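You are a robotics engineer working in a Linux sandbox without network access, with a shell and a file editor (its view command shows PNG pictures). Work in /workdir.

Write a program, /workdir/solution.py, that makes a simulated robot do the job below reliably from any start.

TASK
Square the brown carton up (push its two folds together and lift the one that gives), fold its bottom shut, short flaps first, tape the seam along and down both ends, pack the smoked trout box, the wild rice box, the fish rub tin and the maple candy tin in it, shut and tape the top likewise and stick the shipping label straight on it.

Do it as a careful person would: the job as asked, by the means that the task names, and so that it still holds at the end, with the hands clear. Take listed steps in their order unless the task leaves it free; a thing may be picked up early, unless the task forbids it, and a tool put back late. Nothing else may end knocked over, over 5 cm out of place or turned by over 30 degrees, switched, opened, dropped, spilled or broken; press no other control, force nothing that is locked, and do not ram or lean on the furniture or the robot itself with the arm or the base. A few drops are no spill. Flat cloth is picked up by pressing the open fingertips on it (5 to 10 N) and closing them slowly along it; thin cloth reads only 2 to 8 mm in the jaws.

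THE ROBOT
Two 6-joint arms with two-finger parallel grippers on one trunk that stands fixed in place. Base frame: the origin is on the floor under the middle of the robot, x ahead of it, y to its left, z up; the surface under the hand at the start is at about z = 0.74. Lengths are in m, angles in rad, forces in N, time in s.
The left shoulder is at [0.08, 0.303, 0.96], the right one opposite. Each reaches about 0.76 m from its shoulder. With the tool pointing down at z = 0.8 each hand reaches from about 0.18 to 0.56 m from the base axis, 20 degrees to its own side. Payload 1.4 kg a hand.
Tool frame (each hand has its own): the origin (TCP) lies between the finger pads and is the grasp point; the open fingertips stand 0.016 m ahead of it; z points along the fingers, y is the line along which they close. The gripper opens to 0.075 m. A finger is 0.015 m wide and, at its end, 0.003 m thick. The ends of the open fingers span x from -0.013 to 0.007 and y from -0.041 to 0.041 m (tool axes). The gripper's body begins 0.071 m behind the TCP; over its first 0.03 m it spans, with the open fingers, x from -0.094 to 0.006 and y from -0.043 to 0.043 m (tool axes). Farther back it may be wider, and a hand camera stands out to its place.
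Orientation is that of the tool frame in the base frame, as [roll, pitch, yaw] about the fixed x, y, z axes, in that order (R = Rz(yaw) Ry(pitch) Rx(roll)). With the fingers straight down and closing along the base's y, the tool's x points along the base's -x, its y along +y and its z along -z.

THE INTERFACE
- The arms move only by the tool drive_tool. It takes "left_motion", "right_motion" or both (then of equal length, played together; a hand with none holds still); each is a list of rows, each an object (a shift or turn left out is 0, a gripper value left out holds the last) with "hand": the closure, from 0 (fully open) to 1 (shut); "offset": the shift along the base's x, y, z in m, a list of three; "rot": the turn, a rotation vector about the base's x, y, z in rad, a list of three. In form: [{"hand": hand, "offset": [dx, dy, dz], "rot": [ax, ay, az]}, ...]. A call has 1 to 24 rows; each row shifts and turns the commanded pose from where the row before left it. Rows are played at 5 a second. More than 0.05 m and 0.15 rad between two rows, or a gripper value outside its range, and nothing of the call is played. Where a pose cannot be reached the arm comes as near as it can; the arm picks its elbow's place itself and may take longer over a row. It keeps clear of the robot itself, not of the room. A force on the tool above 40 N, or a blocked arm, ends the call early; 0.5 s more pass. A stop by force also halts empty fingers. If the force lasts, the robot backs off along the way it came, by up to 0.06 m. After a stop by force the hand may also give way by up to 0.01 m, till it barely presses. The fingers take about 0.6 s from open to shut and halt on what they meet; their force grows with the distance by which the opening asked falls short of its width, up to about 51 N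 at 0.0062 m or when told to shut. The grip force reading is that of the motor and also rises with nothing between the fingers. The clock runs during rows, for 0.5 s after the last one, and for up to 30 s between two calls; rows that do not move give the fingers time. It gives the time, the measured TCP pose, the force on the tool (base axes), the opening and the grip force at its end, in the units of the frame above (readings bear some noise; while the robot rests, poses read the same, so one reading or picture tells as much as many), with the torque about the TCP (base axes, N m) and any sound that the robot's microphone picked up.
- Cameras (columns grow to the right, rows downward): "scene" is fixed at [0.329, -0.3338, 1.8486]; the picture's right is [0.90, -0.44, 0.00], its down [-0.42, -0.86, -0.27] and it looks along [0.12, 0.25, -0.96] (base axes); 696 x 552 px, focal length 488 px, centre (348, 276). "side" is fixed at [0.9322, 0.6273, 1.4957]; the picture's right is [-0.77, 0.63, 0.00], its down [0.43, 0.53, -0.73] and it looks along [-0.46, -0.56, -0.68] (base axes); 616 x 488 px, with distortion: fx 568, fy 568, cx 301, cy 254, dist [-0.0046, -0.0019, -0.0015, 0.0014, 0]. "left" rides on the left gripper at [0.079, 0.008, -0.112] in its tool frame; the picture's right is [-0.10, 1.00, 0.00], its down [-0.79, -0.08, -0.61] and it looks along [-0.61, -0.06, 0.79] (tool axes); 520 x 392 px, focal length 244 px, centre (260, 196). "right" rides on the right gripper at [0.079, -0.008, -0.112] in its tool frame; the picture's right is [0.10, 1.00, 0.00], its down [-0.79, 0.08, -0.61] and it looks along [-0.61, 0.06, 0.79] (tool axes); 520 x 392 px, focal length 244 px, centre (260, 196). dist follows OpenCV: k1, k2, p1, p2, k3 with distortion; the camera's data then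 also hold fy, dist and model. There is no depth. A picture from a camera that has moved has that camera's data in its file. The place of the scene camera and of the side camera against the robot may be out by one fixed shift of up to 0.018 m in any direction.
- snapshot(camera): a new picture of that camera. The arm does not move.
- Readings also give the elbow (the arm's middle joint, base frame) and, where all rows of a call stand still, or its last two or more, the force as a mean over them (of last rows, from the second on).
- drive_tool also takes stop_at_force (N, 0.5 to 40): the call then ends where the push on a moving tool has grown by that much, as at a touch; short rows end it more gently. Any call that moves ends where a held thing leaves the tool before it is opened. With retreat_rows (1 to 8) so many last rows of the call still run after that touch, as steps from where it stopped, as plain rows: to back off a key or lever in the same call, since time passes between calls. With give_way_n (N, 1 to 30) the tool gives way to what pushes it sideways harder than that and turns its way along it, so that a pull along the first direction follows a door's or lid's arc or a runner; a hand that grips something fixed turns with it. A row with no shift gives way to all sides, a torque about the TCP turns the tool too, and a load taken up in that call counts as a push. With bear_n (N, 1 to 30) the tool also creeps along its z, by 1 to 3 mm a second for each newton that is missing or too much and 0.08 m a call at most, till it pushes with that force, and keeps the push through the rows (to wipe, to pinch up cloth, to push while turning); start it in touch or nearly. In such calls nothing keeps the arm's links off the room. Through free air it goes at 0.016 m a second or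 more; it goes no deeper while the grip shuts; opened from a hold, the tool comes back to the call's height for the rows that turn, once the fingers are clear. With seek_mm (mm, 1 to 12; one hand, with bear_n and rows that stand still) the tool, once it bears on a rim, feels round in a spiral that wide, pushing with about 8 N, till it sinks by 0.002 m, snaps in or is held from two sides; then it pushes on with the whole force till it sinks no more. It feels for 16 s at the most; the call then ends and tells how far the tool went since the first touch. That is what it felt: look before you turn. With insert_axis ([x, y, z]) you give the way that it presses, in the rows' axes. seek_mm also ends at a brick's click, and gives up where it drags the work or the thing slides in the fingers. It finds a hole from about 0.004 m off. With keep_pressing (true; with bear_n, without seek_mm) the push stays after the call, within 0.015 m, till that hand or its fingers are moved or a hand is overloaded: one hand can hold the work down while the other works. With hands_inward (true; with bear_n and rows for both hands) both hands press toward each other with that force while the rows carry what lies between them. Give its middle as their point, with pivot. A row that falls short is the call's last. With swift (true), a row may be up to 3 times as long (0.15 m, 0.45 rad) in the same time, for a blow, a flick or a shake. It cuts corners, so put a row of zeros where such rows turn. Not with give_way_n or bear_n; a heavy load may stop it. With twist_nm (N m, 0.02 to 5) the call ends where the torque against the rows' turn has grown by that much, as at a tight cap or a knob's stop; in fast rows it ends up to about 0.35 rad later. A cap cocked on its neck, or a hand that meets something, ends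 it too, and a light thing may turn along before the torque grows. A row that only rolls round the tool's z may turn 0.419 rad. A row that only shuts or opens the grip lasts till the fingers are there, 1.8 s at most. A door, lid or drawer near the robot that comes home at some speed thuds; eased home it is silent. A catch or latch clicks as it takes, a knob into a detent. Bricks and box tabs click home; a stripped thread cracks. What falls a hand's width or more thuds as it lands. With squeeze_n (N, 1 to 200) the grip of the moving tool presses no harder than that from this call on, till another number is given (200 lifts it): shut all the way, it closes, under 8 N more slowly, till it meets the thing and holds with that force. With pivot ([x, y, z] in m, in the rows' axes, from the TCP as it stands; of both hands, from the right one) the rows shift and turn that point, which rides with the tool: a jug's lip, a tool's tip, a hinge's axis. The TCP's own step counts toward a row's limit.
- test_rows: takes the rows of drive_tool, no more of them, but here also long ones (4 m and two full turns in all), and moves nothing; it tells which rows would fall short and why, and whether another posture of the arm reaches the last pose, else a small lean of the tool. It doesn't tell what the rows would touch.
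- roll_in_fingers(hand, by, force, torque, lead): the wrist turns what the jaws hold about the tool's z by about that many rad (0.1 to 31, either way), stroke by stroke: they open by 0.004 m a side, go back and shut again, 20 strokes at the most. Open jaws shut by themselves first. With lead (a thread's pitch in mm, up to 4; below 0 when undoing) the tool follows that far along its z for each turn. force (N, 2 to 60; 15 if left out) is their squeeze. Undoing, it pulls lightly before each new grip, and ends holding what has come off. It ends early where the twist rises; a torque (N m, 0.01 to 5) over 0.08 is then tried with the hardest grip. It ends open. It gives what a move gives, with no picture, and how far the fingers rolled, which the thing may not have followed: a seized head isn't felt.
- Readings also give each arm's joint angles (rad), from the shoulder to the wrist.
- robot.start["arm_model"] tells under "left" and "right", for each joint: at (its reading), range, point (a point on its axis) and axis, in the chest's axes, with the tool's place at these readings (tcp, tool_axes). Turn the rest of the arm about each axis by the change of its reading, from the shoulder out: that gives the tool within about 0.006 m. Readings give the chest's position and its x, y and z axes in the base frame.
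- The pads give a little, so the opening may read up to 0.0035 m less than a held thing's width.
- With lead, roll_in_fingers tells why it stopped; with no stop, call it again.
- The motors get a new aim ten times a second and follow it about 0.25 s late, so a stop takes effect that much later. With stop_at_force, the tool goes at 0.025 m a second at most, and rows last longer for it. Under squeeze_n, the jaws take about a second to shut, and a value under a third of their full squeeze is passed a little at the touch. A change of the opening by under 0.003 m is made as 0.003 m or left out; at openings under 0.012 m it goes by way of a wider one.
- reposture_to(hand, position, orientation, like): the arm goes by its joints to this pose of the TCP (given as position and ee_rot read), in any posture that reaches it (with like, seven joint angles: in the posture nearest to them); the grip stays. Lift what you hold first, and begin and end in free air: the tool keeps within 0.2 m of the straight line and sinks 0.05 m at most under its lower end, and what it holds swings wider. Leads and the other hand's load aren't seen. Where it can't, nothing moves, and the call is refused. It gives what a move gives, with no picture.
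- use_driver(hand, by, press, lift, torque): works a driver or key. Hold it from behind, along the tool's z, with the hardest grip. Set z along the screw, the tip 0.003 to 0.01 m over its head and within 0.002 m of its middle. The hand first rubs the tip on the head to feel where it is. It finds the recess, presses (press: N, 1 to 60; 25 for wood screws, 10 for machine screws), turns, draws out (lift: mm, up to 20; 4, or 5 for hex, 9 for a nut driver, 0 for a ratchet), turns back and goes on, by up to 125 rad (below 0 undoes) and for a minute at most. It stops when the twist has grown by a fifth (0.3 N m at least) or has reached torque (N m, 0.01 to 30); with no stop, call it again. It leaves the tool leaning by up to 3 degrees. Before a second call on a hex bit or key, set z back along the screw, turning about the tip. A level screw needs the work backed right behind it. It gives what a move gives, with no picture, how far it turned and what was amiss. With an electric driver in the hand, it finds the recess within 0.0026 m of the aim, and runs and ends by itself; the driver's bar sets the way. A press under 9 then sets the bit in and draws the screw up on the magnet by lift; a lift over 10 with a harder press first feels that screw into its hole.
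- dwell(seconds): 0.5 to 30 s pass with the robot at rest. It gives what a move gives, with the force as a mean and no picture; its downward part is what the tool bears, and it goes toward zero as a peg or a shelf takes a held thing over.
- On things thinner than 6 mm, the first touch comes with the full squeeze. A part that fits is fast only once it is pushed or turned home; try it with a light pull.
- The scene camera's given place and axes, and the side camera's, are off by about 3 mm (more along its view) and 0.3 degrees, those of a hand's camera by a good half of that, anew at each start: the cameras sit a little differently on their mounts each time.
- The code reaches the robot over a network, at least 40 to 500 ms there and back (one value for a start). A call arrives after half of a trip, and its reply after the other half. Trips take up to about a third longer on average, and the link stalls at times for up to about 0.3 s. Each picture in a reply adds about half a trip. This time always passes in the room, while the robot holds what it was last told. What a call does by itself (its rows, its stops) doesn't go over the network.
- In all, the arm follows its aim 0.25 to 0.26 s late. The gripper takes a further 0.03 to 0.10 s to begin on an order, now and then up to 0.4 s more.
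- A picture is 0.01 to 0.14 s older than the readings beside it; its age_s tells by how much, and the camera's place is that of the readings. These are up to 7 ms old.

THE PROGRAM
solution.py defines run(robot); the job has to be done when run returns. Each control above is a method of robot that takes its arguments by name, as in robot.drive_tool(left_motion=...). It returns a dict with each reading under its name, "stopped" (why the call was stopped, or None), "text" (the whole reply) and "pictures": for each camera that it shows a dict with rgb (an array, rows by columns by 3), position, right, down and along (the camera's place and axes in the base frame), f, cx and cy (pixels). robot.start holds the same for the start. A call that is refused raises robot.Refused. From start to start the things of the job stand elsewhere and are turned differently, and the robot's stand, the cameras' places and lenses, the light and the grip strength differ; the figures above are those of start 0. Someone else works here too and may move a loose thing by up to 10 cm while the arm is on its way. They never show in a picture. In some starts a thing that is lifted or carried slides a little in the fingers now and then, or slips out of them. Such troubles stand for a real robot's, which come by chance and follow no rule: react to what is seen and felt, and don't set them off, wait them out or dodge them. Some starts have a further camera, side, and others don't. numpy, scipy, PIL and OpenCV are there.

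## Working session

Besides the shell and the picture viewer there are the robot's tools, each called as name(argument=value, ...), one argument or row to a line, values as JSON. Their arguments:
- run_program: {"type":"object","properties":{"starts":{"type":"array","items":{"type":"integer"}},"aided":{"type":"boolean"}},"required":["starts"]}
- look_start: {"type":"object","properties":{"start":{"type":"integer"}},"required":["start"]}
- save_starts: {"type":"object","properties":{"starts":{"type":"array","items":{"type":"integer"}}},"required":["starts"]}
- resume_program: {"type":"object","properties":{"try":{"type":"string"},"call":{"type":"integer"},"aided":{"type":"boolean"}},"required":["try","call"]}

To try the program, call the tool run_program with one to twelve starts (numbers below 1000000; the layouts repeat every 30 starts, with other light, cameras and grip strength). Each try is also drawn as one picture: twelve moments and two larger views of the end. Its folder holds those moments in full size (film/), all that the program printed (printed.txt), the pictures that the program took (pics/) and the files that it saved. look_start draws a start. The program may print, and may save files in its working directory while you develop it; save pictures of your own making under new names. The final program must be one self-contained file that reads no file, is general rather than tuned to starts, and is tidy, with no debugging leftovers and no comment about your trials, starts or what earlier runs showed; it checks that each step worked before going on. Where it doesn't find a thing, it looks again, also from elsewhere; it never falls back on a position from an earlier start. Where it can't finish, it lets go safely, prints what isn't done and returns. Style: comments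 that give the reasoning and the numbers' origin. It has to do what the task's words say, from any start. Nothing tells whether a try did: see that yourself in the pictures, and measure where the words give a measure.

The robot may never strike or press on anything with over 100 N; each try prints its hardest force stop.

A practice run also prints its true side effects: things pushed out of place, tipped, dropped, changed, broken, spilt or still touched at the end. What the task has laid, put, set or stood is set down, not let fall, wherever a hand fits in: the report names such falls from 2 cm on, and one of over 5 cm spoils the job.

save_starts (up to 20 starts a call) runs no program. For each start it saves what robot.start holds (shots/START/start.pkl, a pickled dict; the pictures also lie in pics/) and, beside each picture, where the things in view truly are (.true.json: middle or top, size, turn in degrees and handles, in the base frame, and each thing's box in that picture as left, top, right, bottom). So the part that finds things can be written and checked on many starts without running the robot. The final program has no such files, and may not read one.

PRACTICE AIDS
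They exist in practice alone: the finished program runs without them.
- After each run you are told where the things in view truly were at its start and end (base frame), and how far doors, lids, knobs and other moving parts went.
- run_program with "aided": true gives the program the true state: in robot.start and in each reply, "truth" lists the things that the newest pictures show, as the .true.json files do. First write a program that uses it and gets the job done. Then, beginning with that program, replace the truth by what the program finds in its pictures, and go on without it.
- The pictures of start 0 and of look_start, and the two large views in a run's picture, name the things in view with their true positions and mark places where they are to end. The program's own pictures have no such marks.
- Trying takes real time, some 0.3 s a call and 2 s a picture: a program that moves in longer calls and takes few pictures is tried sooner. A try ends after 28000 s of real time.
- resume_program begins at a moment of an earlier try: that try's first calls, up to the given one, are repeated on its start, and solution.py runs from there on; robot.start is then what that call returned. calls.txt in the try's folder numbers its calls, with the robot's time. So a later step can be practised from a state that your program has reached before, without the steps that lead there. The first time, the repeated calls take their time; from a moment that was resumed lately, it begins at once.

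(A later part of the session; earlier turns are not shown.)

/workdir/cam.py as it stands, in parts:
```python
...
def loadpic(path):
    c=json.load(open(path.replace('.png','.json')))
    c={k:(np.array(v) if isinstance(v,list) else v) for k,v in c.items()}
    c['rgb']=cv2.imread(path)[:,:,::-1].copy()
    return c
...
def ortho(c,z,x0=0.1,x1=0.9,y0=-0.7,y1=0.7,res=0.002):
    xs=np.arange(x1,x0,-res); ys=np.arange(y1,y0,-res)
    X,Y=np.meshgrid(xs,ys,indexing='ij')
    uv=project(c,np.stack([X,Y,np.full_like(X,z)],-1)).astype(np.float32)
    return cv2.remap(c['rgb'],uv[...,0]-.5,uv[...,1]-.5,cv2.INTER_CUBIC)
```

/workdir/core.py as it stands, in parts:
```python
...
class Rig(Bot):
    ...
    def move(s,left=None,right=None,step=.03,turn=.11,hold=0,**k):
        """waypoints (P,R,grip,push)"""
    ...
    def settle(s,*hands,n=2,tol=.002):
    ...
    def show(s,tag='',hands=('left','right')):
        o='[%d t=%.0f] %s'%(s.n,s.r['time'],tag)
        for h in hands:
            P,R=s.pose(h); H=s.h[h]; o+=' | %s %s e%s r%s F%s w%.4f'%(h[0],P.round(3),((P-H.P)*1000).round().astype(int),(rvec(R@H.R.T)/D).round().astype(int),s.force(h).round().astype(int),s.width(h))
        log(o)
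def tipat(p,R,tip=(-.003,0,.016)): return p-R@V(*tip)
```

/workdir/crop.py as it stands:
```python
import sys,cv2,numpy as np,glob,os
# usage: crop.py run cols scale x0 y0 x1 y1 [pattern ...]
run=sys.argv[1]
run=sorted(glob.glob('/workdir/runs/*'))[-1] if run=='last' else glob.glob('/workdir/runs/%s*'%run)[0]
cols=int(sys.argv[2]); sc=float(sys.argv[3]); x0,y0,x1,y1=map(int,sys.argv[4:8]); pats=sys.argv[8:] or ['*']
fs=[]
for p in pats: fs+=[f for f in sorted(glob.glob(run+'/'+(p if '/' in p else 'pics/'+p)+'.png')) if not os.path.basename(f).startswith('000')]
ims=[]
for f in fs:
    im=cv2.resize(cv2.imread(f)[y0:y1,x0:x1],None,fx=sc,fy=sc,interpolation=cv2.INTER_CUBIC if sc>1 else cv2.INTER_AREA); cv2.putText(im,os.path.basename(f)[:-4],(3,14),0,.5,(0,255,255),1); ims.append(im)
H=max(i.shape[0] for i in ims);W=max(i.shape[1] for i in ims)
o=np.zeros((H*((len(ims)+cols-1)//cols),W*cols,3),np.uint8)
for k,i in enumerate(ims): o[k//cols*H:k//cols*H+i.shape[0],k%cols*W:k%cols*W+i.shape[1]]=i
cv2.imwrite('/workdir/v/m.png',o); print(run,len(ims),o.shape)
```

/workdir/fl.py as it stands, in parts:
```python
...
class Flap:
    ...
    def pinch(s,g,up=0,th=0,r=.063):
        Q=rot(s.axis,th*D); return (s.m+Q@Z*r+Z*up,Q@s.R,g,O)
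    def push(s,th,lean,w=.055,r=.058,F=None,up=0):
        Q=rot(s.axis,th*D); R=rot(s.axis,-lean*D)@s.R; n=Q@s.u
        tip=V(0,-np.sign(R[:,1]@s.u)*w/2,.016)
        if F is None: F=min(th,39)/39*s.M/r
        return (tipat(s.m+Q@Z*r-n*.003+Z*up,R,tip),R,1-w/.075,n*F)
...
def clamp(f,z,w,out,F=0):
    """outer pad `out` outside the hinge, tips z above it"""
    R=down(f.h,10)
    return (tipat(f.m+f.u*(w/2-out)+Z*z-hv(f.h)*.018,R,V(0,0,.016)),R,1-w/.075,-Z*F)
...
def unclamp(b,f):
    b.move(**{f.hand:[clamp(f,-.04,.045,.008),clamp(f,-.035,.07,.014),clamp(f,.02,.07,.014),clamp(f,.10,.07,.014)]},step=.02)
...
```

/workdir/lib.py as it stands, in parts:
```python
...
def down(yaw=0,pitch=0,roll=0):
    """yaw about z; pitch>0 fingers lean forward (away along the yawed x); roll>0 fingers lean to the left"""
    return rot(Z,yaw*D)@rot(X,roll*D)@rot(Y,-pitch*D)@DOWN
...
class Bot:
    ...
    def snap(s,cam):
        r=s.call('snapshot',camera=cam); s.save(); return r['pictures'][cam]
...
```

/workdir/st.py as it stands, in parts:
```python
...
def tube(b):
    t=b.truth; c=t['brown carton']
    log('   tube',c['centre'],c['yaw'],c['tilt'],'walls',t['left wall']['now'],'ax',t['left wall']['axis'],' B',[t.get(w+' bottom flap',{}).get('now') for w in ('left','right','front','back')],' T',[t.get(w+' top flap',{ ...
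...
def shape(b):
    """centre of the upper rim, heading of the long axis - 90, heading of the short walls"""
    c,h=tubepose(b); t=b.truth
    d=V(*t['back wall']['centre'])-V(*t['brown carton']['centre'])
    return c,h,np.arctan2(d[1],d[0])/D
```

```bash
cd /workdir
cat > solution.py <<'E'
import sys; sys.path.insert(0,'/workdir')
from gn import *
def run(robot):
  try:
    b=Rig(robot,'/workdir/runs/030_start0/state_049.pkl')
    h=-1; c=V(.4175,.044,.9215)
    L=Flap(c,h,'left','left'); R=Flap(c,h,'right','right')
    b.move(right=[R.pinch(1,th=-6)])
    path=((0,5,.062,0),(15,10,.062,1.5),(30,14,.062,2.5),(45,18,.062,3),(60,20,.062,3),(75,20,.062,3),(90,20,.06,3),(105,18,.058,3.5),(120,12,.056,4),(132,6,.056,4.5))
    for f in (L,R):
        b.move(**{f.hand:[f.push(t,ln,r=r,F=F) for t,ln,r,F in path]},step=.012,hold=15); tube(b)
        b.move(**{f.hand:[f.push(t,ln,r=.056,F=0) for t,ln in ((100,15),(80,15))]+[f.push(70,10,F=0,up=.05)]},step=.02); tube(b)
    c,h,_=shape(b)
    N=Flap(c,h,'near','left',.06,45)
    b.move(right=[(V(.40,-.25,1.03),down(30,35),None,O)],left=[N.pinch(.5,.05)]); b.settle('left')
    b.move(left=[N.pinch(.5)]); b.settle('left'); b.move(left=[N.pinch(1)]); tube(b)
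    c,h=V(.455,-.11,.9215),7
    N=Flap(c,h,'near','left',.06,45)
    b.move(left=[N.pinch(1)],step=.015,turn=.05); b.settle('left'); b.show('moved'); tube(b)
    c,h,_=shape(b); log(c,h)
    F=Flap(c,h,'far','right',.06,25)
    b.move(right=[F.push(-12,-30,F=0,up=.05)],step=.04); b.settle('right'); b.move(right=[F.push(-8,-30,F=0)]); b.show('far'); tube(b)
    for th,f in ((8,4),(15,8),(20,10),(22,13),(25,16),(35,12),(50,10),(70,10),(90,10)):
        P,Q,g,N_=F.push(th,np.interp(th,(0,30,80),(-30,-22,0)),r=.065,F=f,w=.05)
        b.move(right=[(P,Q,g,N_)],left=[(None,None,None,-N_*V(1,1,0)*np.interp(th,(22,60),(.9,.6)))],step=.012); b.show(th); tube(b)
        if th>=35 and b.truth['back bottom flap']['now']<22: return
  except Exception:
    import traceback; log(traceback.format_exc()[-300:])
E
```

```text
(no output)
```

resume_program(
  try="030_start0",
  call=49,
  aided=true,
)

```text
start 0: the program ran to its end; ended at 97 s after 5 calls; force stops 0; side effects: post carton right bottom is still touched; picture: runs/055_start0/film.png
truly, at the start (base frame, m): brown carton middle [0.484, 0.089, 0.742], turned -100.0 degrees; smoked trout box middle [0.32, 0.256, 0.754], turned 103.0 degrees; brown carton inside top [0.441, 0.097, 0.823], turned -100.0 degrees; wild rice box middle [0.38, 0.427, 0.758], turned 137.0 degrees; fish rub tin middle [0.491, 0.428, 0.759], turned 173.0 degrees; maple candy tin middle [0.535, 0.306, 0.759], turned -6.0 degrees; shipping label middle [0.385, -0.496, 0.815], turned -65.0 degrees; brown carton back bottom flap middle [0.366, -0.052, 0.751], turned to 0.0 degrees (shut 90.0, open 0.0); brown carton back wall middle [0.456, -0.068, 0.751], turned to 178.0 degrees (shut 90.0, open 0.0); brown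 carton front bottom flap middle [0.395, 0.105, 0.742], turned to 0.0 degrees (shut 90.0, open 0.0); brown carton left bottom flap middle [0.404, 0.134, 0.748], turned to 0.0 degrees (shut 90.0, open 0.0); brown carton left wall middle [0.49, 0.119, 0.748], turned to 2.0 degrees (shut 90.0, open 0.0); brown carton back top flap middle [0.546, -0.084, 0.751], turned to 0.0 degrees (shut 90.0, open 0.0); brown carton front top flap middle [0.574, 0.073, 0.742], turned to 0.0 degrees (shut 90.0, open 0.0); brown carton left top flap middle [0.576, 0.104, 0.748], turned to 0.0 degrees (shut 90.0, open 0.0); blue tape gun middle [0.51, -0.295, 0.769], turned -8.0 degrees
truly, at the end (base frame, m): brown carton middle [0.339, 0.097, 0.871], turned -86.0 degrees; smoked trout box middle [0.317, 0.266, 0.754], turned 104.0 degrees; brown carton inside top [0.421, 0.103, 0.916], turned -86.0 degrees; wild rice box middle [0.38, 0.427, 0.758], turned 137.0 degrees; fish rub tin middle [0.491, 0.428, 0.759], turned 173.0 degrees; maple candy tin middle [0.535, 0.306, 0.759], turned -6.0 degrees; shipping label middle [0.385, -0.496, 0.815], turned -65.0 degrees; brown carton right bottom flap middle [0.428, -0.01, 0.959], turned to 1.7 degrees (shut 90.0, open 0.0); brown carton right wall middle [0.428, -0.011, 0.871], turned to 88.4 degrees (shut 90.0, open 0.0); brown carton front bottom flap middle [0.339, 0.097, 0.963], turned to 0.1 degrees (shut 90.0, open 0.0); brown carton back bottom flap middle [0.503, 0.104, 0.963], turned to -0.4 degrees (shut 90.0, open 0.0); brown carton left bottom flap middle [0.415, 0.173, 0.931], turned to 72.4 degrees (shut 90.0, open 0.0); brown carton back wall middle [0.503, 0.104, 0.871], turned to 91.6 degrees (shut 90.0, open 0.0);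 brown carton right top flap middle [0.428, -0.011, 0.784], turned to -0.0 degrees (shut 90.0, open 0.0); brown carton front top flap middle [0.34, 0.097, 0.78], turned to 0.7 degrees (shut 90.0, open 0.0); brown carton left wall middle [0.414, 0.212, 0.871], turned to 88.4 degrees (shut 90.0, open 0.0)
truly, parts that move: brown carton back bottom flap turns from 90 (shut) to 0 (open) degrees: 0 at the start, -16.8 to 5.3 on the way, -0.4 at the end; brown carton back wall turns from 90 (shut) to 0 (open) degrees: 178 at the start, 45 to 178 on the way, 91.6 at the end; brown carton front bottom flap turns from 90 (shut) to 0 (open) degrees: 0 at the start, 0 to 0.1 on the way, 0.1 at the end; brown carton left bottom flap turns from 90 (shut) to 0 (open) degrees: 0 at the start, 0 to 125.2 on the way, 72.4 at the end; brown carton left wall turns from 90 (shut) to 0 (open) degrees: 2 at the start, 2 to 135 on the way, 88.4 at the end; brown carton back top flap turns from 90 (shut) to 0 (open) degrees: 0 at the start, 0 to 3.9 on the way, 1 at the end; brown carton front top flap turns from 90 (shut) to 0 (open) degrees: 0 at the start, 0 to 4.8 on the way, 0.7 at the end; brown carton left top flap turns from 90 (shut) to 0 (open) degrees: 0 at the start, 0 to 1.7 on the way, 1.7 at the end
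```

```bash
cd /workdir && ./l 260
```

```text
/workdir/runs/055_start0 ## [0.332, 0.044, 0.871] -89.0 90 walls 89.6   B [125.2, 1.2, 0.0, -0.3] ## [0.332, 0.044, 0.871] -89.0 90 walls 89.5   B [72.7, 1.2, 0.1, -0.4]
  >> ['right hand out of reach, approached as far as the arm can: row 16 (row 16: the arm would meet the other arm; short by 0.004 m and 0.017 rad)']
step=.012,hold=15); tube(b)
    ~~~~~~^^^^^^^^^^^^^^^^^^^^^^^^^^^^^^^^^^^^^^^^^^^^^^^^^^^^^^^^^^^^^^^^^^^^^^^^^^
  File "/workdir/core.py", line 45, in move
    if not k.get('stop_at_force'): raise Exception('stopped')
                                   ^^^^^^^^^^^^^^^^^^^^^^^^^^
Exception: stopped
```

```bash
cd /workdir && cat > solution.py <<'E'
import sys; sys.path.insert(0,'/workdir')
from gn import *
def run(robot):
  try:
    b=Rig(robot,'/workdir/runs/030_start0/state_049.pkl')
    h=-1; c=V(.4175,.044,.9215)
    L=Flap(c,h,'left','left'); R=Flap(c,h,'right','right')
    b.move(right=[R.pinch(1,th=-6)])
    path=((0,5,.062,0),(15,10,.062,1.5),(30,14,.062,2.5),(45,18,.062,3),(60,20,.062,3),(75,20,.062,3),(90,20,.06,3),(105,18,.058,3.5),(120,12,.056,4),(135,6,.056,4.5))
    def fold(f):
        b.move(**{f.hand:[f.push(t,ln,r=r,F=F) for t,ln,r,F in path]},step=.012,hold=15); tube(b)
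        b.move(**{f.hand:[f.push(t,ln,r=.056,F=0) for t,ln in ((100,15),(80,15))]+[f.push(70,10,F=0,up=.06)]},step=.02); tube(b)
    fold(L)
    c,h,_=shape(b)
    N=Flap(c,h,'near','left',.06,45)
    b.move(left=[N.pinch(.5,.06)]); b.settle('left')
    b.move(left=[N.pinch(.5)]); b.settle('left'); b.move(left=[N.pinch(1)]); tube(b)
    fold(R)
    b.move(right=[(V(.40,-.25,1.03),down(30,35),None,O)])
    c,h=V(.455,-.11,.9215),7
    N=Flap(c,h,'near','left',.06,45)
    b.move(left=[N.pinch(1)],step=.015,turn=.05); b.settle('left'); b.show('moved'); tube(b)
    c,h,_=shape(b); log(c,h)
    F=Flap(c,h,'far','right',.06,25)
    b.move(right=[F.push(-12,-30,F=0,up=.05)],step=.04); b.settle('right'); b.move(right=[F.push(-8,-30,F=0)]); b.show('far'); tube(b)
    for th,f in ((8,4),(15,8),(20,10),(22,13),(25,16),(35,12),(50,10),(70,10),(90,10)):
        P,Q,g,N_=F.push(th,np.interp(th,(0,30,80),(-30,-22,0)),r=.065,F=f,w=.05)
        b.move(right=[(P,Q,g,N_)],left=[(None,None,None,-N_*V(1,1,0)*np.interp(th,(22,60),(.9,.6)))],step=.012); b.show(th); tube(b)
        if th>=35 and b.truth['back bottom flap']['now']<22: return
  except Exception:
    import traceback; log(traceback.format_exc()[-300:])
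E
```

```text
(no output)
```

resume_program(
  try="030_start0",
  call=49,
  aided=true,
)

```text
start 0: the program ran to its end; ended at 132 s after 22 calls; force stops 0; side effects: post carton back bottom is still touched; post carton front bottom is still touched; picture: runs/056_start0/film.png
truly, at the start (base frame, m): brown carton middle [0.484, 0.089, 0.742], turned -100.0 degrees; smoked trout box middle [0.32, 0.256, 0.754], turned 103.0 degrees; brown carton inside top [0.441, 0.097, 0.823], turned -100.0 degrees; wild rice box middle [0.38, 0.427, 0.758], turned 137.0 degrees; fish rub tin middle [0.491, 0.428, 0.759], turned 173.0 degrees; maple candy tin middle [0.535, 0.306, 0.759], turned -6.0 degrees; shipping label middle [0.385, -0.496, 0.815], turned -65.0 degrees; brown carton back bottom flap middle [0.366, -0.052, 0.751], turned to 0.0 degrees (shut 90.0, open 0.0); brown carton back wall middle [0.456, -0.068, 0.751], turned to 178.0 degrees (shut 90.0, open 0.0); brown carton front bottom flap middle [0.395, 0.105, 0.742], turned to 0.0 degrees (shut 90.0, open 0.0); brown carton left bottom flap middle [0.404, 0.134, 0.748], turned to 0.0 degrees (shut 90.0, open 0.0); brown carton left wall middle [0.49, 0.119, 0.748], turned to 2.0 degrees (shut 90.0, open 0.0); brown carton back top flap middle [0.546, -0.084, 0.751], turned to 0.0 degrees (shut 90.0, open 0.0); brown carton front top flap middle [0.574, 0.073, 0.742], turned to 0.0 degrees (shut 90.0, open 0.0); brown carton left top flap middle [0.576, 0.104, 0.748], turned to 0.0 degrees (shut 90.0, open 0.0); blue tape gun middle [0.51, -0.295, 0.769], turned -8.0 degrees
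truly, at the end (base frame, m): brown carton middle [0.357, -0.121, 0.871], turned -86.0 degrees; smoked trout box middle [0.32, 0.256, 0.754], turned 103.0 degrees; brown carton inside top [0.437, -0.115, 0.918], turned -86.0 degrees; wild rice box middle [0.38, 0.427, 0.758], turned 137.0 degrees; fish rub tin middle [0.491, 0.428, 0.759], turned 173.0 degrees; maple candy tin middle [0.535, 0.306, 0.759], turned -6.0 degrees; shipping label middle [0.385, -0.496, 0.815], turned -65.0 degrees; brown carton front bottom flap middle [0.356, -0.121, 0.963], turned to 2.2 degrees (shut 90.0, open 0.0); brown carton back bottom flap middle [0.515, -0.114, 0.967], turned to 3.0 degrees (shut 90.0, open 0.0); brown carton right bottom flap middle [0.443, -0.19, 0.932], turned to 73.5 degrees (shut 90.0, open 0.0); brown carton left bottom flap middle [0.431, -0.045, 0.932], turned to 73.0 degrees (shut 90.0, open 0.0); brown carton back wall middle [0.52, -0.114, 0.876], turned to 91.7 degrees (shut 90.0, open 0.0); brown carton right wall middle [0.447, -0.229, 0.874], turned to 88.3 degrees (shut 90.0, open 0.0); brown carton left wall middle [0.431, -0.006, 0.874], turned to 88.3 degrees (shut 90.0, open 0.0); brown carton front top flap middle [0.363, -0.121, 0.78], turned to 3.9 degrees (shut 90.0, open 0.0); brown carton right top flap middle [0.449, -0.229, 0.786], turned to -0.0 degrees (shut 90.0, open 0.0)
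truly, parts that move: brown carton back bottom flap turns from 90 (shut) to 0 (open) degrees: 0 at the start, -1.3 to 9.1 on the way, 3 at the end; brown carton back wall turns from 90 (shut) to 0 (open) degrees: 178 at the start, 90.1 to 178 on the way, 91.7 at the end; brown carton front bottom flap turns from 90 (shut) to 0 (open) degrees: 0 at the start, -2.2 to 3 on the way, 2.2 at the end; brown carton left bottom flap turns from 90 (shut) to 0 (open) degrees: 0 at the start, 0 to 125.7 on the way, 73 at the end; brown carton left wall turns from 90 (shut) to 0 (open) degrees: 2 at the start, 2 to 89.9 on the way, 88.3 at the end; brown carton back top flap turns from 90 (shut) to 0 (open) degrees: 0 at the start, 0 to 0.6 on the way, 0.6 at the end; brown carton front top flap turns from 90 (shut) to 0 (open) degrees: 0 at the start, -0.7 to 3.9 on the way, 3.9 at the end; brown carton left top flap turns from 90 (shut) to 0 (open) degrees: 0 at the start, 0 to 0 on the way, 0 at the end
```

```bash
cd /workdir && ./l 260
```

```text
/workdir/runs/056_start0 ## [0.332, 0.044, 0.871] -89.0 90 walls 89.5   B [125.7, -6.1, -0.3, -0.3] ## [0.332, 0.044, 0.871] -89.0 90 walls 89.4   B [73.0, -6.0, -0.2, -0.4] ## [0.333, 0.044, 0.871] -89.0 90 walls 89.5   B [73.0, -6.0, -2.2, -0.4] ## [0.334, 0.046, 0.871] -88.0 90 walls 87.0   B [72.9, 126.2, -2.1, -1.3] ## [0.333, 0.046, 0.871] -88.0 90 walls 87.6   B [72.9, 73.5, -2.0, -1.3]
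[64 t=120] moved | l [ 0.367 -0.059  0.985] e[-1  1  1] r[0 0 0] F[-1  2  2] w0.0026 | r [ 0.402 -0.251  1.031] e[ 2 -1  1] r[0 0 0] F[2 1 1] w0.0548 ## [0.373, -0.118, 0.871] -83.0 90 walls 87.4   B [72.9, 73.4, -1.6, -1.2]
[ 0.454  -0.111   0.9215] 7.188537142736649
[66 t=124] far | l [ 0.367 -0.059  0.985] e[-1  1  1] r[0 0 0] F[-1  3  3] w0.0026 | r [ 0.527 -0.167  0.98 ] e[4 2 3] r[ 0 -1  0] F[ 5 -1  2] w0.0548 ## [0.373, -0.118, 0.871] -83.0 90 walls 87.4   B [72.9, 73.4, -1.6, -1.0]
[67 t=126] 8 | l [ 0.368 -0.059  0.985] e[0 1 1] r[0 0 0] F[-4  3  2] w0.0026 | r [ 0.503 -0.17   0.985] e[-4  1 -2] r[0 1 0] F[2 0 0] w0.0502 ## [0.369, -0.12, 0.871] -85.0 89 walls 89.9   B [72.9, 73.7, 0.2, 8.7]
[68 t=127] 15 | l [ 0.367 -0.059  0.986] e[-1  1  1] r[0 0 0] F[-4  1  6] w0.0029 | r [ 0.496 -0.172  0.986] e[-4  0 -1] r[ 0  1 -1] F[ 4 -1  1] w0.0505 ## [0.366, -0.121, 0.871] -85.0 88 walls 89.9   B [72.9, 73.8, 1.6, 8.9]
[69 t=128] 20 | l [ 0.366 -0.059  0.985] e[-2  1  1] r[0 0 0] F[-9  1  4] w0.0029 | r [ 0.49  -0.175  0.987] e[-4 -2  1] r[ 0  1 -1] F[7 0 2] w0.0508 ## [0.364, -0.121, 0.871] -86.0 88 walls 89.9   B [73.0, 73.8, 2.4, 9.0]
[70 t=130] 22 | l [ 0.365 -0.06   0.985] e[-3  1  1] r[ 0  1 -1] F[-10   2   6] w0.0029 | r [ 0.486 -0.177  0.986] e[-7 -3  0] r[ 0  2 -1] F[10  0  5] w0.0510 ## [0.36, -0.121, 0.871] -86.0 88 walls 89.9   B [73.1, 73.9, 3.0, 9.1]
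  >> ['stopped in row 2 (right hand): the arm was blocked; the commanded pose is now the measured one']
e(b)
    ~~~~~~^^^^^^^^^^^^^^^^^^^^^^^^^^^^^^^^^^^^^^^^^^^^^^^^^^^^^^^^^^^^^^^^^^^^^^^^^^^^^^^^^^^^^^^^^^^^^^^^^
  File "/workdir/core.py", line 45, in move
    if not k.get('stop_at_force'): raise Exception('stopped')
                                   ^^^^^^^^^^^^^^^^^^^^^^^^^^
Exception: stopped
```

```bash
cd /workdir
cat > solution.py <<'E'
import sys; sys.path.insert(0,'/workdir')
from gn import *
def run(robot):
  try:
    b=Rig(robot,'/workdir/runs/056_start0/state_064.pkl')
    c,h,_=shape(b); m=hv(h+90); u=hv(h)
    f=Flap(c,h,'right','right')
    b.move(right=[clamp(f,.07,.075,.014),clamp(f,.045,.075,.014)]); b.settle('right')
    b.move(right=[clamp(f,-.0415,.075,.014,3)],step=.015); b.show('deep'); tube(b)
    b.move(right=[clamp(f,-.0415,w,o,2) for w,o in ((.06,.011),(.045,.008),(.033,.005),(.0235,.003))],step=.005,hold=20); b.show('sq'); tube(b)
    unclamp(b,f); tube(b)
    c,h,_=shape(b); m=hv(h+90); u=hv(h); log(c,h)
    R=down(h-90,55); w=.035
    def hold(z,out,F): return (tipat(c+u*(-.084-out+w/2)+m*.068+Z*z,R,V(.002,0,.016)),R,1-w/.075,F)
    F=Flap(c,h,'far','right',.06,25)
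    b.move(left=[(None,None,1-w/.075)]); b.move(left=[hold(.045,.008,O),hold(.02,.006,O),hold(-.006,.004,-Z*4),hold(-.006,0,-Z*4)],step=.012); b.show('hold'); tube(b)
    b.move(right=[F.push(-12,-30,F=0,up=.05)],step=.04); b.settle('right'); b.move(right=[F.push(-8,-30,F=0)]); b.show('far'); tube(b); b.snap('side')
    for th,f in ((8,4),(15,8),(25,10),(35,10),(50,10),(70,10),(90,10)):
        P,Q,g,N_=F.push(th,np.interp(th,(0,30,80),(-30,-22,0)),r=.065,F=f,w=.05)
        b.move(right=[(P,Q,g,N_)],left=[(None,None,None,-Z*4-N_*V(1,1,0)*np.interp(th,(22,60),(.9,.6)))],step=.012); b.show(th); tube(b)
        if th>=35 and b.truth['back bottom flap']['now']<20: return
    b.snap('side')
  except Exception:
    import traceback; log(traceback.format_exc()[-300:])
E
```

```text
(no output)
```

resume_program(
  try="056_start0",
  call=64,
  aided=true,
)

```text
start 0: the program ran to its end; ended at 156 s after 21 calls; force stops 0; side effects: post carton left bottom is still touched; post carton back bottom is still touched; post carton front bottom is still touched; picture: runs/057_start0/film.png
truly, at the start (base frame, m): brown carton middle [0.484, 0.089, 0.742], turned -100.0 degrees; smoked trout box middle [0.32, 0.256, 0.754], turned 103.0 degrees; brown carton inside top [0.441, 0.097, 0.823], turned -100.0 degrees; wild rice box middle [0.38, 0.427, 0.758], turned 137.0 degrees; fish rub tin middle [0.491, 0.428, 0.759], turned 173.0 degrees; maple candy tin middle [0.535, 0.306, 0.759], turned -6.0 degrees; shipping label middle [0.385, -0.496, 0.815], turned -65.0 degrees; brown carton back bottom flap middle [0.366, -0.052, 0.751], turned to 0.0 degrees (shut 90.0, open 0.0); brown carton back wall middle [0.456, -0.068, 0.751], turned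 to 178.0 degrees (shut 90.0, open 0.0); brown carton front bottom flap middle [0.395, 0.105, 0.742], turned to 0.0 degrees (shut 90.0, open 0.0); brown carton left bottom flap middle [0.404, 0.134, 0.748], turned to 0.0 degrees (shut 90.0, open 0.0); brown carton left wall middle [0.49, 0.119, 0.748], turned to 2.0 degrees (shut 90.0, open 0.0); brown carton back top flap middle [0.546, -0.084, 0.751], turned to 0.0 degrees (shut 90.0, open 0.0); brown carton front top flap middle [0.574, 0.073, 0.742], turned to 0.0 degrees (shut 90.0, open 0.0); brown carton left top flap middle [0.576, 0.104, 0.748], turned to 0.0 degrees (shut 90.0, open 0.0); blue tape gun middle [0.51, -0.295, 0.769], turned -8.0 degrees
truly, at the end (base frame, m): brown carton middle [0.371, -0.12, 0.871], turned -93.0 degrees; smoked trout box middle [0.32, 0.256, 0.754], turned 103.0 degrees; brown carton inside top [0.453, -0.125, 0.916], turned -93.0 degrees; wild rice box middle [0.38, 0.427, 0.758], turned 137.0 degrees; fish rub tin middle [0.491, 0.428, 0.759], turned 173.0 degrees; maple candy tin middle [0.535, 0.306, 0.759], turned -6.0 degrees; shipping label middle [0.385, -0.496, 0.815], turned -65.0 degrees; brown carton right bottom flap middle [0.447, -0.192, 0.917], turned to 91.0 degrees (shut 90.0, open 0.0); brown carton left bottom flap middle [0.458, -0.05, 0.915], turned to 94.6 degrees (shut 90.0, open 0.0); brown carton back bottom flap middle [0.494, -0.121, 0.922], turned to 90.4 degrees (shut 90.0, open 0.0); brown carton right wall middle [0.447, -0.233, 0.871], turned to 92.2 degrees (shut 90.0, open 0.0); brown carton front bottom flap middle [0.37, -0.12, 0.963], turned to -1.4 degrees (shut 90.0, open 0.0); brown carton left wall middle [0.459, -0.01, 0.871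], turned to 92.2 degrees (shut 90.0, open 0.0); brown carton back wall middle [0.535, -0.123, 0.871], turned to 87.7 degrees (shut 90.0, open 0.0); brown carton right top flap middle [0.446, -0.233, 0.784], turned to -0.0 degrees (shut 90.0, open 0.0); brown carton left top flap middle [0.459, -0.01, 0.784], turned to 0.0 degrees (shut 90.0, open 0.0)
truly, parts that move: brown carton back bottom flap turns from 90 (shut) to 0 (open) degrees: 0 at the start, -2.3 to 90.4 on the way, 90.4 at the end; brown carton back wall turns from 90 (shut) to 0 (open) degrees: 178 at the start, 87.3 to 178 on the way, 87.7 at the end; brown carton front bottom flap turns from 90 (shut) to 0 (open) degrees: 0 at the start, -2.2 to 1.4 on the way, -1.4 at the end; brown carton left bottom flap turns from 90 (shut) to 0 (open) degrees: 0 at the start, 0 to 125.7 on the way, 94.6 at the end; brown carton left wall turns from 90 (shut) to 0 (open) degrees: 2 at the start, 2 to 92.7 on the way, 92.2 at the end; brown carton back top flap turns from 90 (shut) to 0 (open) degrees: 0 at the start, 0 to 0.7 on the way, 0.7 at the end; brown carton front top flap turns from 90 (shut) to 0 (open) degrees: 0 at the start, 0 to 1.7 on the way, 0.5 at the end; brown carton left top flap turns from 90 (shut) to 0 (open) degrees: 0 at the start, 0 to 0 on the way, 0 at the end
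```

```bash
cd /workdir && ./l 260; python3 crop.py last 2 1.3 0 0 616 488 '*side'
```

```text
/workdir/runs/057_start0
[68 t=126] deep | l [ 0.367 -0.059  0.985] e[-1  1  1] r[0 0 0] F[1 1 3] w0.0026 | r [ 0.445 -0.198  0.893] e[1 1 1] r[0 0 0] F[2 0 5] w0.0748 ## [0.373, -0.118, 0.871] -83.0 90 walls 87.6   B [72.9, 123.9, -1.7, -1.3]
[69 t=132] sq | l [ 0.367 -0.06   0.985] e[-1  1  1] r[0 0 0] F[0 2 3] w0.0026 | r [ 0.447 -0.211  0.894] e[1 3 1] r[0 0 0] F[2 1 2] w0.0223 ## [0.373, -0.119, 0.871] -83.0 90 walls 92.7   B [72.8, 154.5, -1.5, -2.3]
  !! ik right -0.02399010699126558 ## [0.373, -0.119, 0.871] -83.0 90 walls 87.5   B [72.8, 104.0, -1.7, -2.3]
[ 0.454  -0.112   0.9215] 7.188537142736649
[72 t=138] hold | l [ 0.377 -0.039  0.924] e[-1  2 -3] r[ 0  0 -1] F[-3  2  4] w0.0345 | r [ 0.451 -0.2    1.034] e[7 2 0] r[ 0 -2  0] F[-3 -1 -3] w0.0699 ## [0.373, -0.121, 0.871] -83.0 90 walls 88.3   B [93.3, 91.0, 1.1, -2.3]
[76 t=146] far | l [ 0.377 -0.039  0.924] e[-1  2 -3] r[ 0  0 -1] F[-3  1  4] w0.0348 | r [ 0.528 -0.172  0.981] e[ 5 -1  3] r[ 0 -1  0] F[7 2 1] w0.0551 ## [0.373, -0.121, 0.871] -83.0 90 walls 88.3   B [93.2, 91.0, 1.3, -1.4]
[78 t=148] 8 | l [ 0.384 -0.038  0.924] e[ 6  3 -2] r[ 0 -1  0] F[-4  1  4] w0.0348 | r [ 0.501 -0.176  0.983] e[-6 -3 -4] r[-1  2 -1] F[ 0  0 -1] w0.0502 ## [0.366, -0.122, 0.871] -88.0 90 walls 92.3   B [92.7, 91.0, 1.4, 8.6]
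[79 t=149] 15 | l [ 0.386 -0.038  0.924] e[ 8  3 -2] r[ 0 -2  1] F[-5 -1  4] w0.0351 | r [ 0.483 -0.178  0.98 ] e[-17  -4  -7] r[-1  4 -1] F[6 0 3] w0.0505 ## [0.366, -0.122, 0.871] -89.0 90 walls 92.3   B [92.7, 91.0, 0.8, 18.6]
[80 t=150] 25 | l [ 0.389 -0.036  0.924] e[11  5 -2] r[ 0 -2  1] F[-7  2  3] w0.0351 | r [ 0.464 -0.182  0.974] e[-25  -7 -11] r[-1  7 -1] F[6 0 2] w0.0505 ## [0.367, -0.12, 0.871] -91.0 90 walls 92.3   B [92.7, 91.0, -0.6, 34.6]
[81 t=151] 35 | l [ 0.389 -0.036  0.924] e[11  5 -2] r[ 1 -2  1] F[-4  1  3] w0.0351 | r [ 0.451 -0.184  0.967] e[-28  -8 -15] r[-2  7 -1] F[ 1 -3  1] w0.0505 ## [0.366, -0.12, 0.871] -92.0 90 walls 92.3   B [92.7, 91.0, -0.6, 48.3]
[82 t=153] 50 | l [ 0.389 -0.036  0.924] e[11  5 -3] r[ 1 -2  1] F[-4  2  3] w0.0348 | r [ 0.441 -0.185  0.957] e[-26  -8 -17] r[-2  7 -1] F[ 1 -1  3] w0.0505 ## [0.366, -0.12, 0.871] -93.0 90 walls 92.3   B [92.8, 91.0, -0.6, 65.5]
[83 t=154] 70 | l [ 0.387 -0.037  0.924] e[ 9  4 -2] r[ 0 -2  1] F[0 1 5] w0.0348 | r [ 0.438 -0.186  0.944] e[-18  -7 -16] r[-3  5 -1] F[-3  0  2] w0.0502 ## [0.366, -0.12, 0.871] -93.0 90 walls 92.3   B [92.9, 91.0, -0.6, 83.9]
[84 t=155] 90 | l [ 0.383 -0.038  0.923] e[ 5  3 -3] r[ 0 -1  1] F[0 0 4] w0.0345 | r [ 0.446 -0.186  0.937] e[-7 -7 -2] r[-2  1  0] F[-9  0  8] w0.0499 ## [0.371, -0.12, 0.871] -93.0 90 walls 92.2   B [94.4, 91.0, -1.4, 90.4]
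/workdir/runs/057_start0 2 (634, 1602, 3)
```

View /workdir/v/m.png

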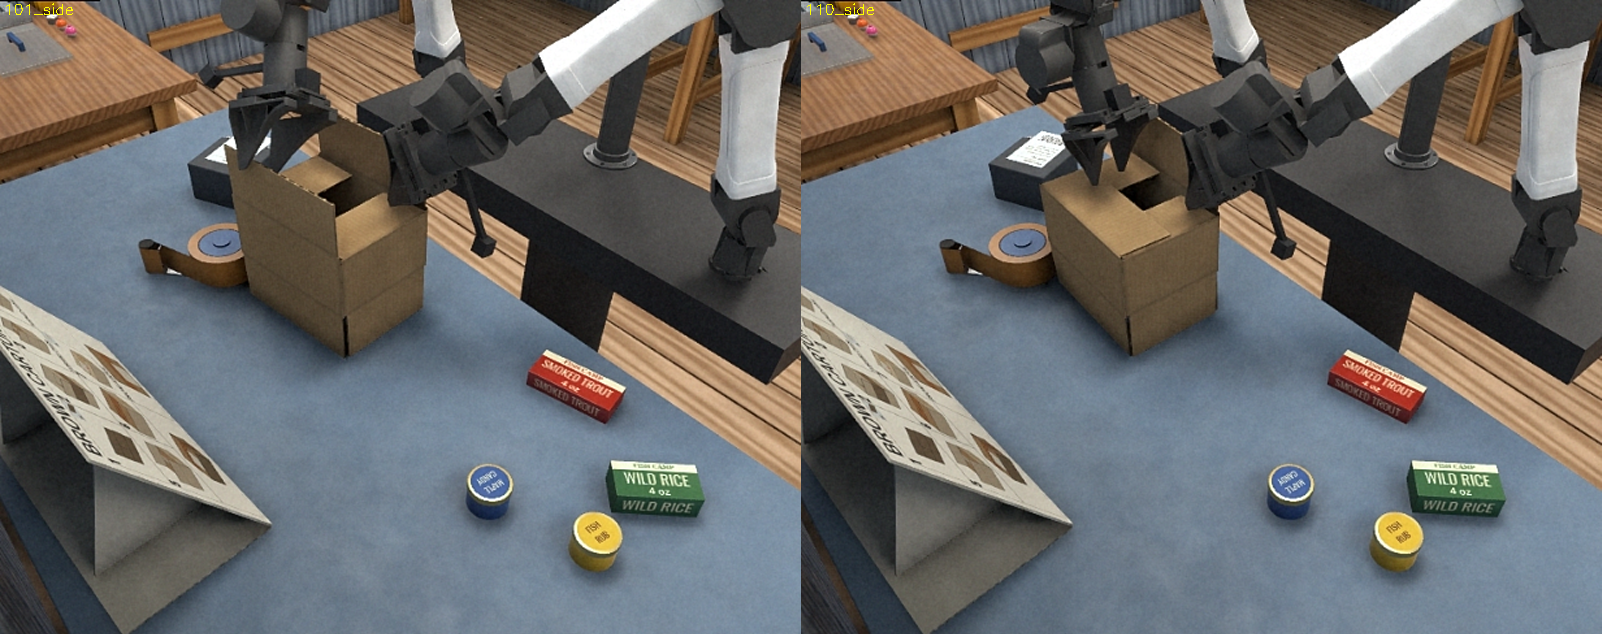

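```bash
cd /workdir
cat lay.py; cat cam.py; ./py -c "
import pickle,json,glob
t=json.load(open(glob.glob('shots/3/pics/*scene.true.json')[0]))
for x in (t if isinstance(t,list) else t.values()): print(str(x)[:200])
" | cut -c1-200 | head -30
```

```text
import pickle,numpy as np,cv2
T=pickle.load(open('truth0.pkl','rb'))
S=260
def px(p): return (int((.7-p[1])*S),int((1.0-p[0])*S))
def rect(c,sx,sy,yaw):
    a=np.radians(yaw); R=np.array([[np.cos(a),-np.sin(a)],[np.sin(a),np.cos(a)]])
    return [np.array(c[:2])+R@np.array(v)*1 for v in ((sx/2,sy/2),(-sx/2,sy/2),(-sx/2,-sy/2),(sx/2,-sy/2))]
out=[]
for s in range(30):
    im=np.full((int(.9*S),int(1.5*S),3),255,np.uint8); t={k['name']:k for k in (T[s] if isinstance(T[s],list) else T[s].values())}
    for x in (.2,.4,.6,.8): cv2.line(im,px((x,.7)),px((x,-.8)),(225,225,225))
    for y in (-.6,-.3,0,.3,.6): cv2.line(im,px((0,y)),px((1,y)),(225,225,225))
    def poly(p,c): cv2.fillPoly(im,[np.array([px(q) for q in p])],c)
    for n,k in t.items():
        if n=='brown carton':
            a=np.radians(k['yaw']); u=np.array([np.cos(a),np.sin(a)]); poly(rect(np.array(k['centre'][:2])+.08*u,.38,.26,k['yaw']),(110,160,200)); cv2.circle(im,px(k['centre']),2,(0,0,0),-1)
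        elif 'box' in n and 'size' in k: poly(rect(k['centre'],*k['size'][:2],k['yaw']),(0,0,200) if 'trout' in n else (0,130,0))
        elif 'tin' in n and 'size' in k: cv2.circle(im,px(k['centre']),int(.0265*S),(0,200,230) if 'fish' in n else (200,0,0),-1)
        elif 'label' in n: poly(rect(k['centre'],*k['size'][:2],k['yaw']),(90,90,90))
        elif 'gun' in n:
            a=np.radians(k['yaw']); R=np.array([[np.cos(a),-np.sin(a)],[np.sin(a),np.cos(a)]]); h=np.array(k['handles'][0][:2])
            poly(rect(h,.13,.024,k['yaw']),(200,100,0)); cv2.circle(im,px(h+R@[.121,.019]),int(.055*S),(0,120,240),-1); cv2.line(im,px(h+R@[.121,0]),px(h+R@[.226,-.04]),(0,0,0),6)
    cv2.putText(im,str(s),(3,15),0,.5,(0,0,0),1); cv2.rectangle(im,(0,0),im.shape[1::-1],(0,0,0)); out.append(im)
cv2.imwrite('v/m.png',np.vstack([np.hstack(out[i:i+5]) for i in range(0,30,5)]))
import numpy as np, cv2, json
def loadpic(path):
    c=json.load(open(path.replace('.png','.json')))
    c={k:(np.array(v) if isinstance(v,list) else v) for k,v in c.items()}
    c['rgb']=cv2.imread(path)[:,:,::-1].copy()
    return c
def project(c,P):
    P=np.asarray(P,float)
    d=P-c['position']
    z=d@c['along']; x=d@c['right']/z; y=d@c['down']/z
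    if 'dist' in c:
        k1,k2,p1,p2,k3=c['dist']; r2=x*x+y*y; k=1+k1*r2+k2*r2*r2+k3*r2**3
        x,y=x*k+2*p1*x*y+p2*(r2+2*x*x), y*k+p1*(r2+2*y*y)+2*p2*x*y
    return np.stack([c['cx']+c['f']*x,c['cy']+c.get('fy',c['f'])*y],-1)
def ortho(c,z,x0=0.1,x1=0.9,y0=-0.7,y1=0.7,res=0.002):
    xs=np.arange(x1,x0,-res); ys=np.arange(y1,y0,-res)
    X,Y=np.meshgrid(xs,ys,indexing='ij')
    uv=project(c,np.stack([X,Y,np.full_like(X,z)],-1)).astype(np.float32)
    return cv2.remap(c['rgb'],uv[...,0]-.5,uv[...,1]-.5,cv2.INTER_CUBIC)
0.0
[{'name': 'brown carton', 'centre': [0.33, 0.155, 0.742], 'size': [0.22, 0.101, 0.004], 'yaw': -81.0, 'tilt': 0, 'foot_top_z': [0.74, 0.743]}, {'name': 'smoked trout box', 'centre': [0.346, 0.468, 0.7
```

```bash
cd /workdir && ./py lay.py && ./py -c "
import cv2,numpy as np
from cam import *
o=[]
for s in range(30):
    c=loadpic('shots/%d/pics/000_scene.png'%s) if __import__('os').path.exists('shots/%d/pics/000_scene.png'%s) else None
    im=ortho(c,.75,.1,.9,-.8,.7,.004)[:,:,::-1].copy(); cv2.putText(im,str(s),(3,15),0,.5,(0,255,255),1); o.append(im)
cv2.imwrite('v/a.png',np.vstack([np.hstack(o[i:i+5]) for i in range(0,30,5)]))
"
```

```text
(no output)
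```

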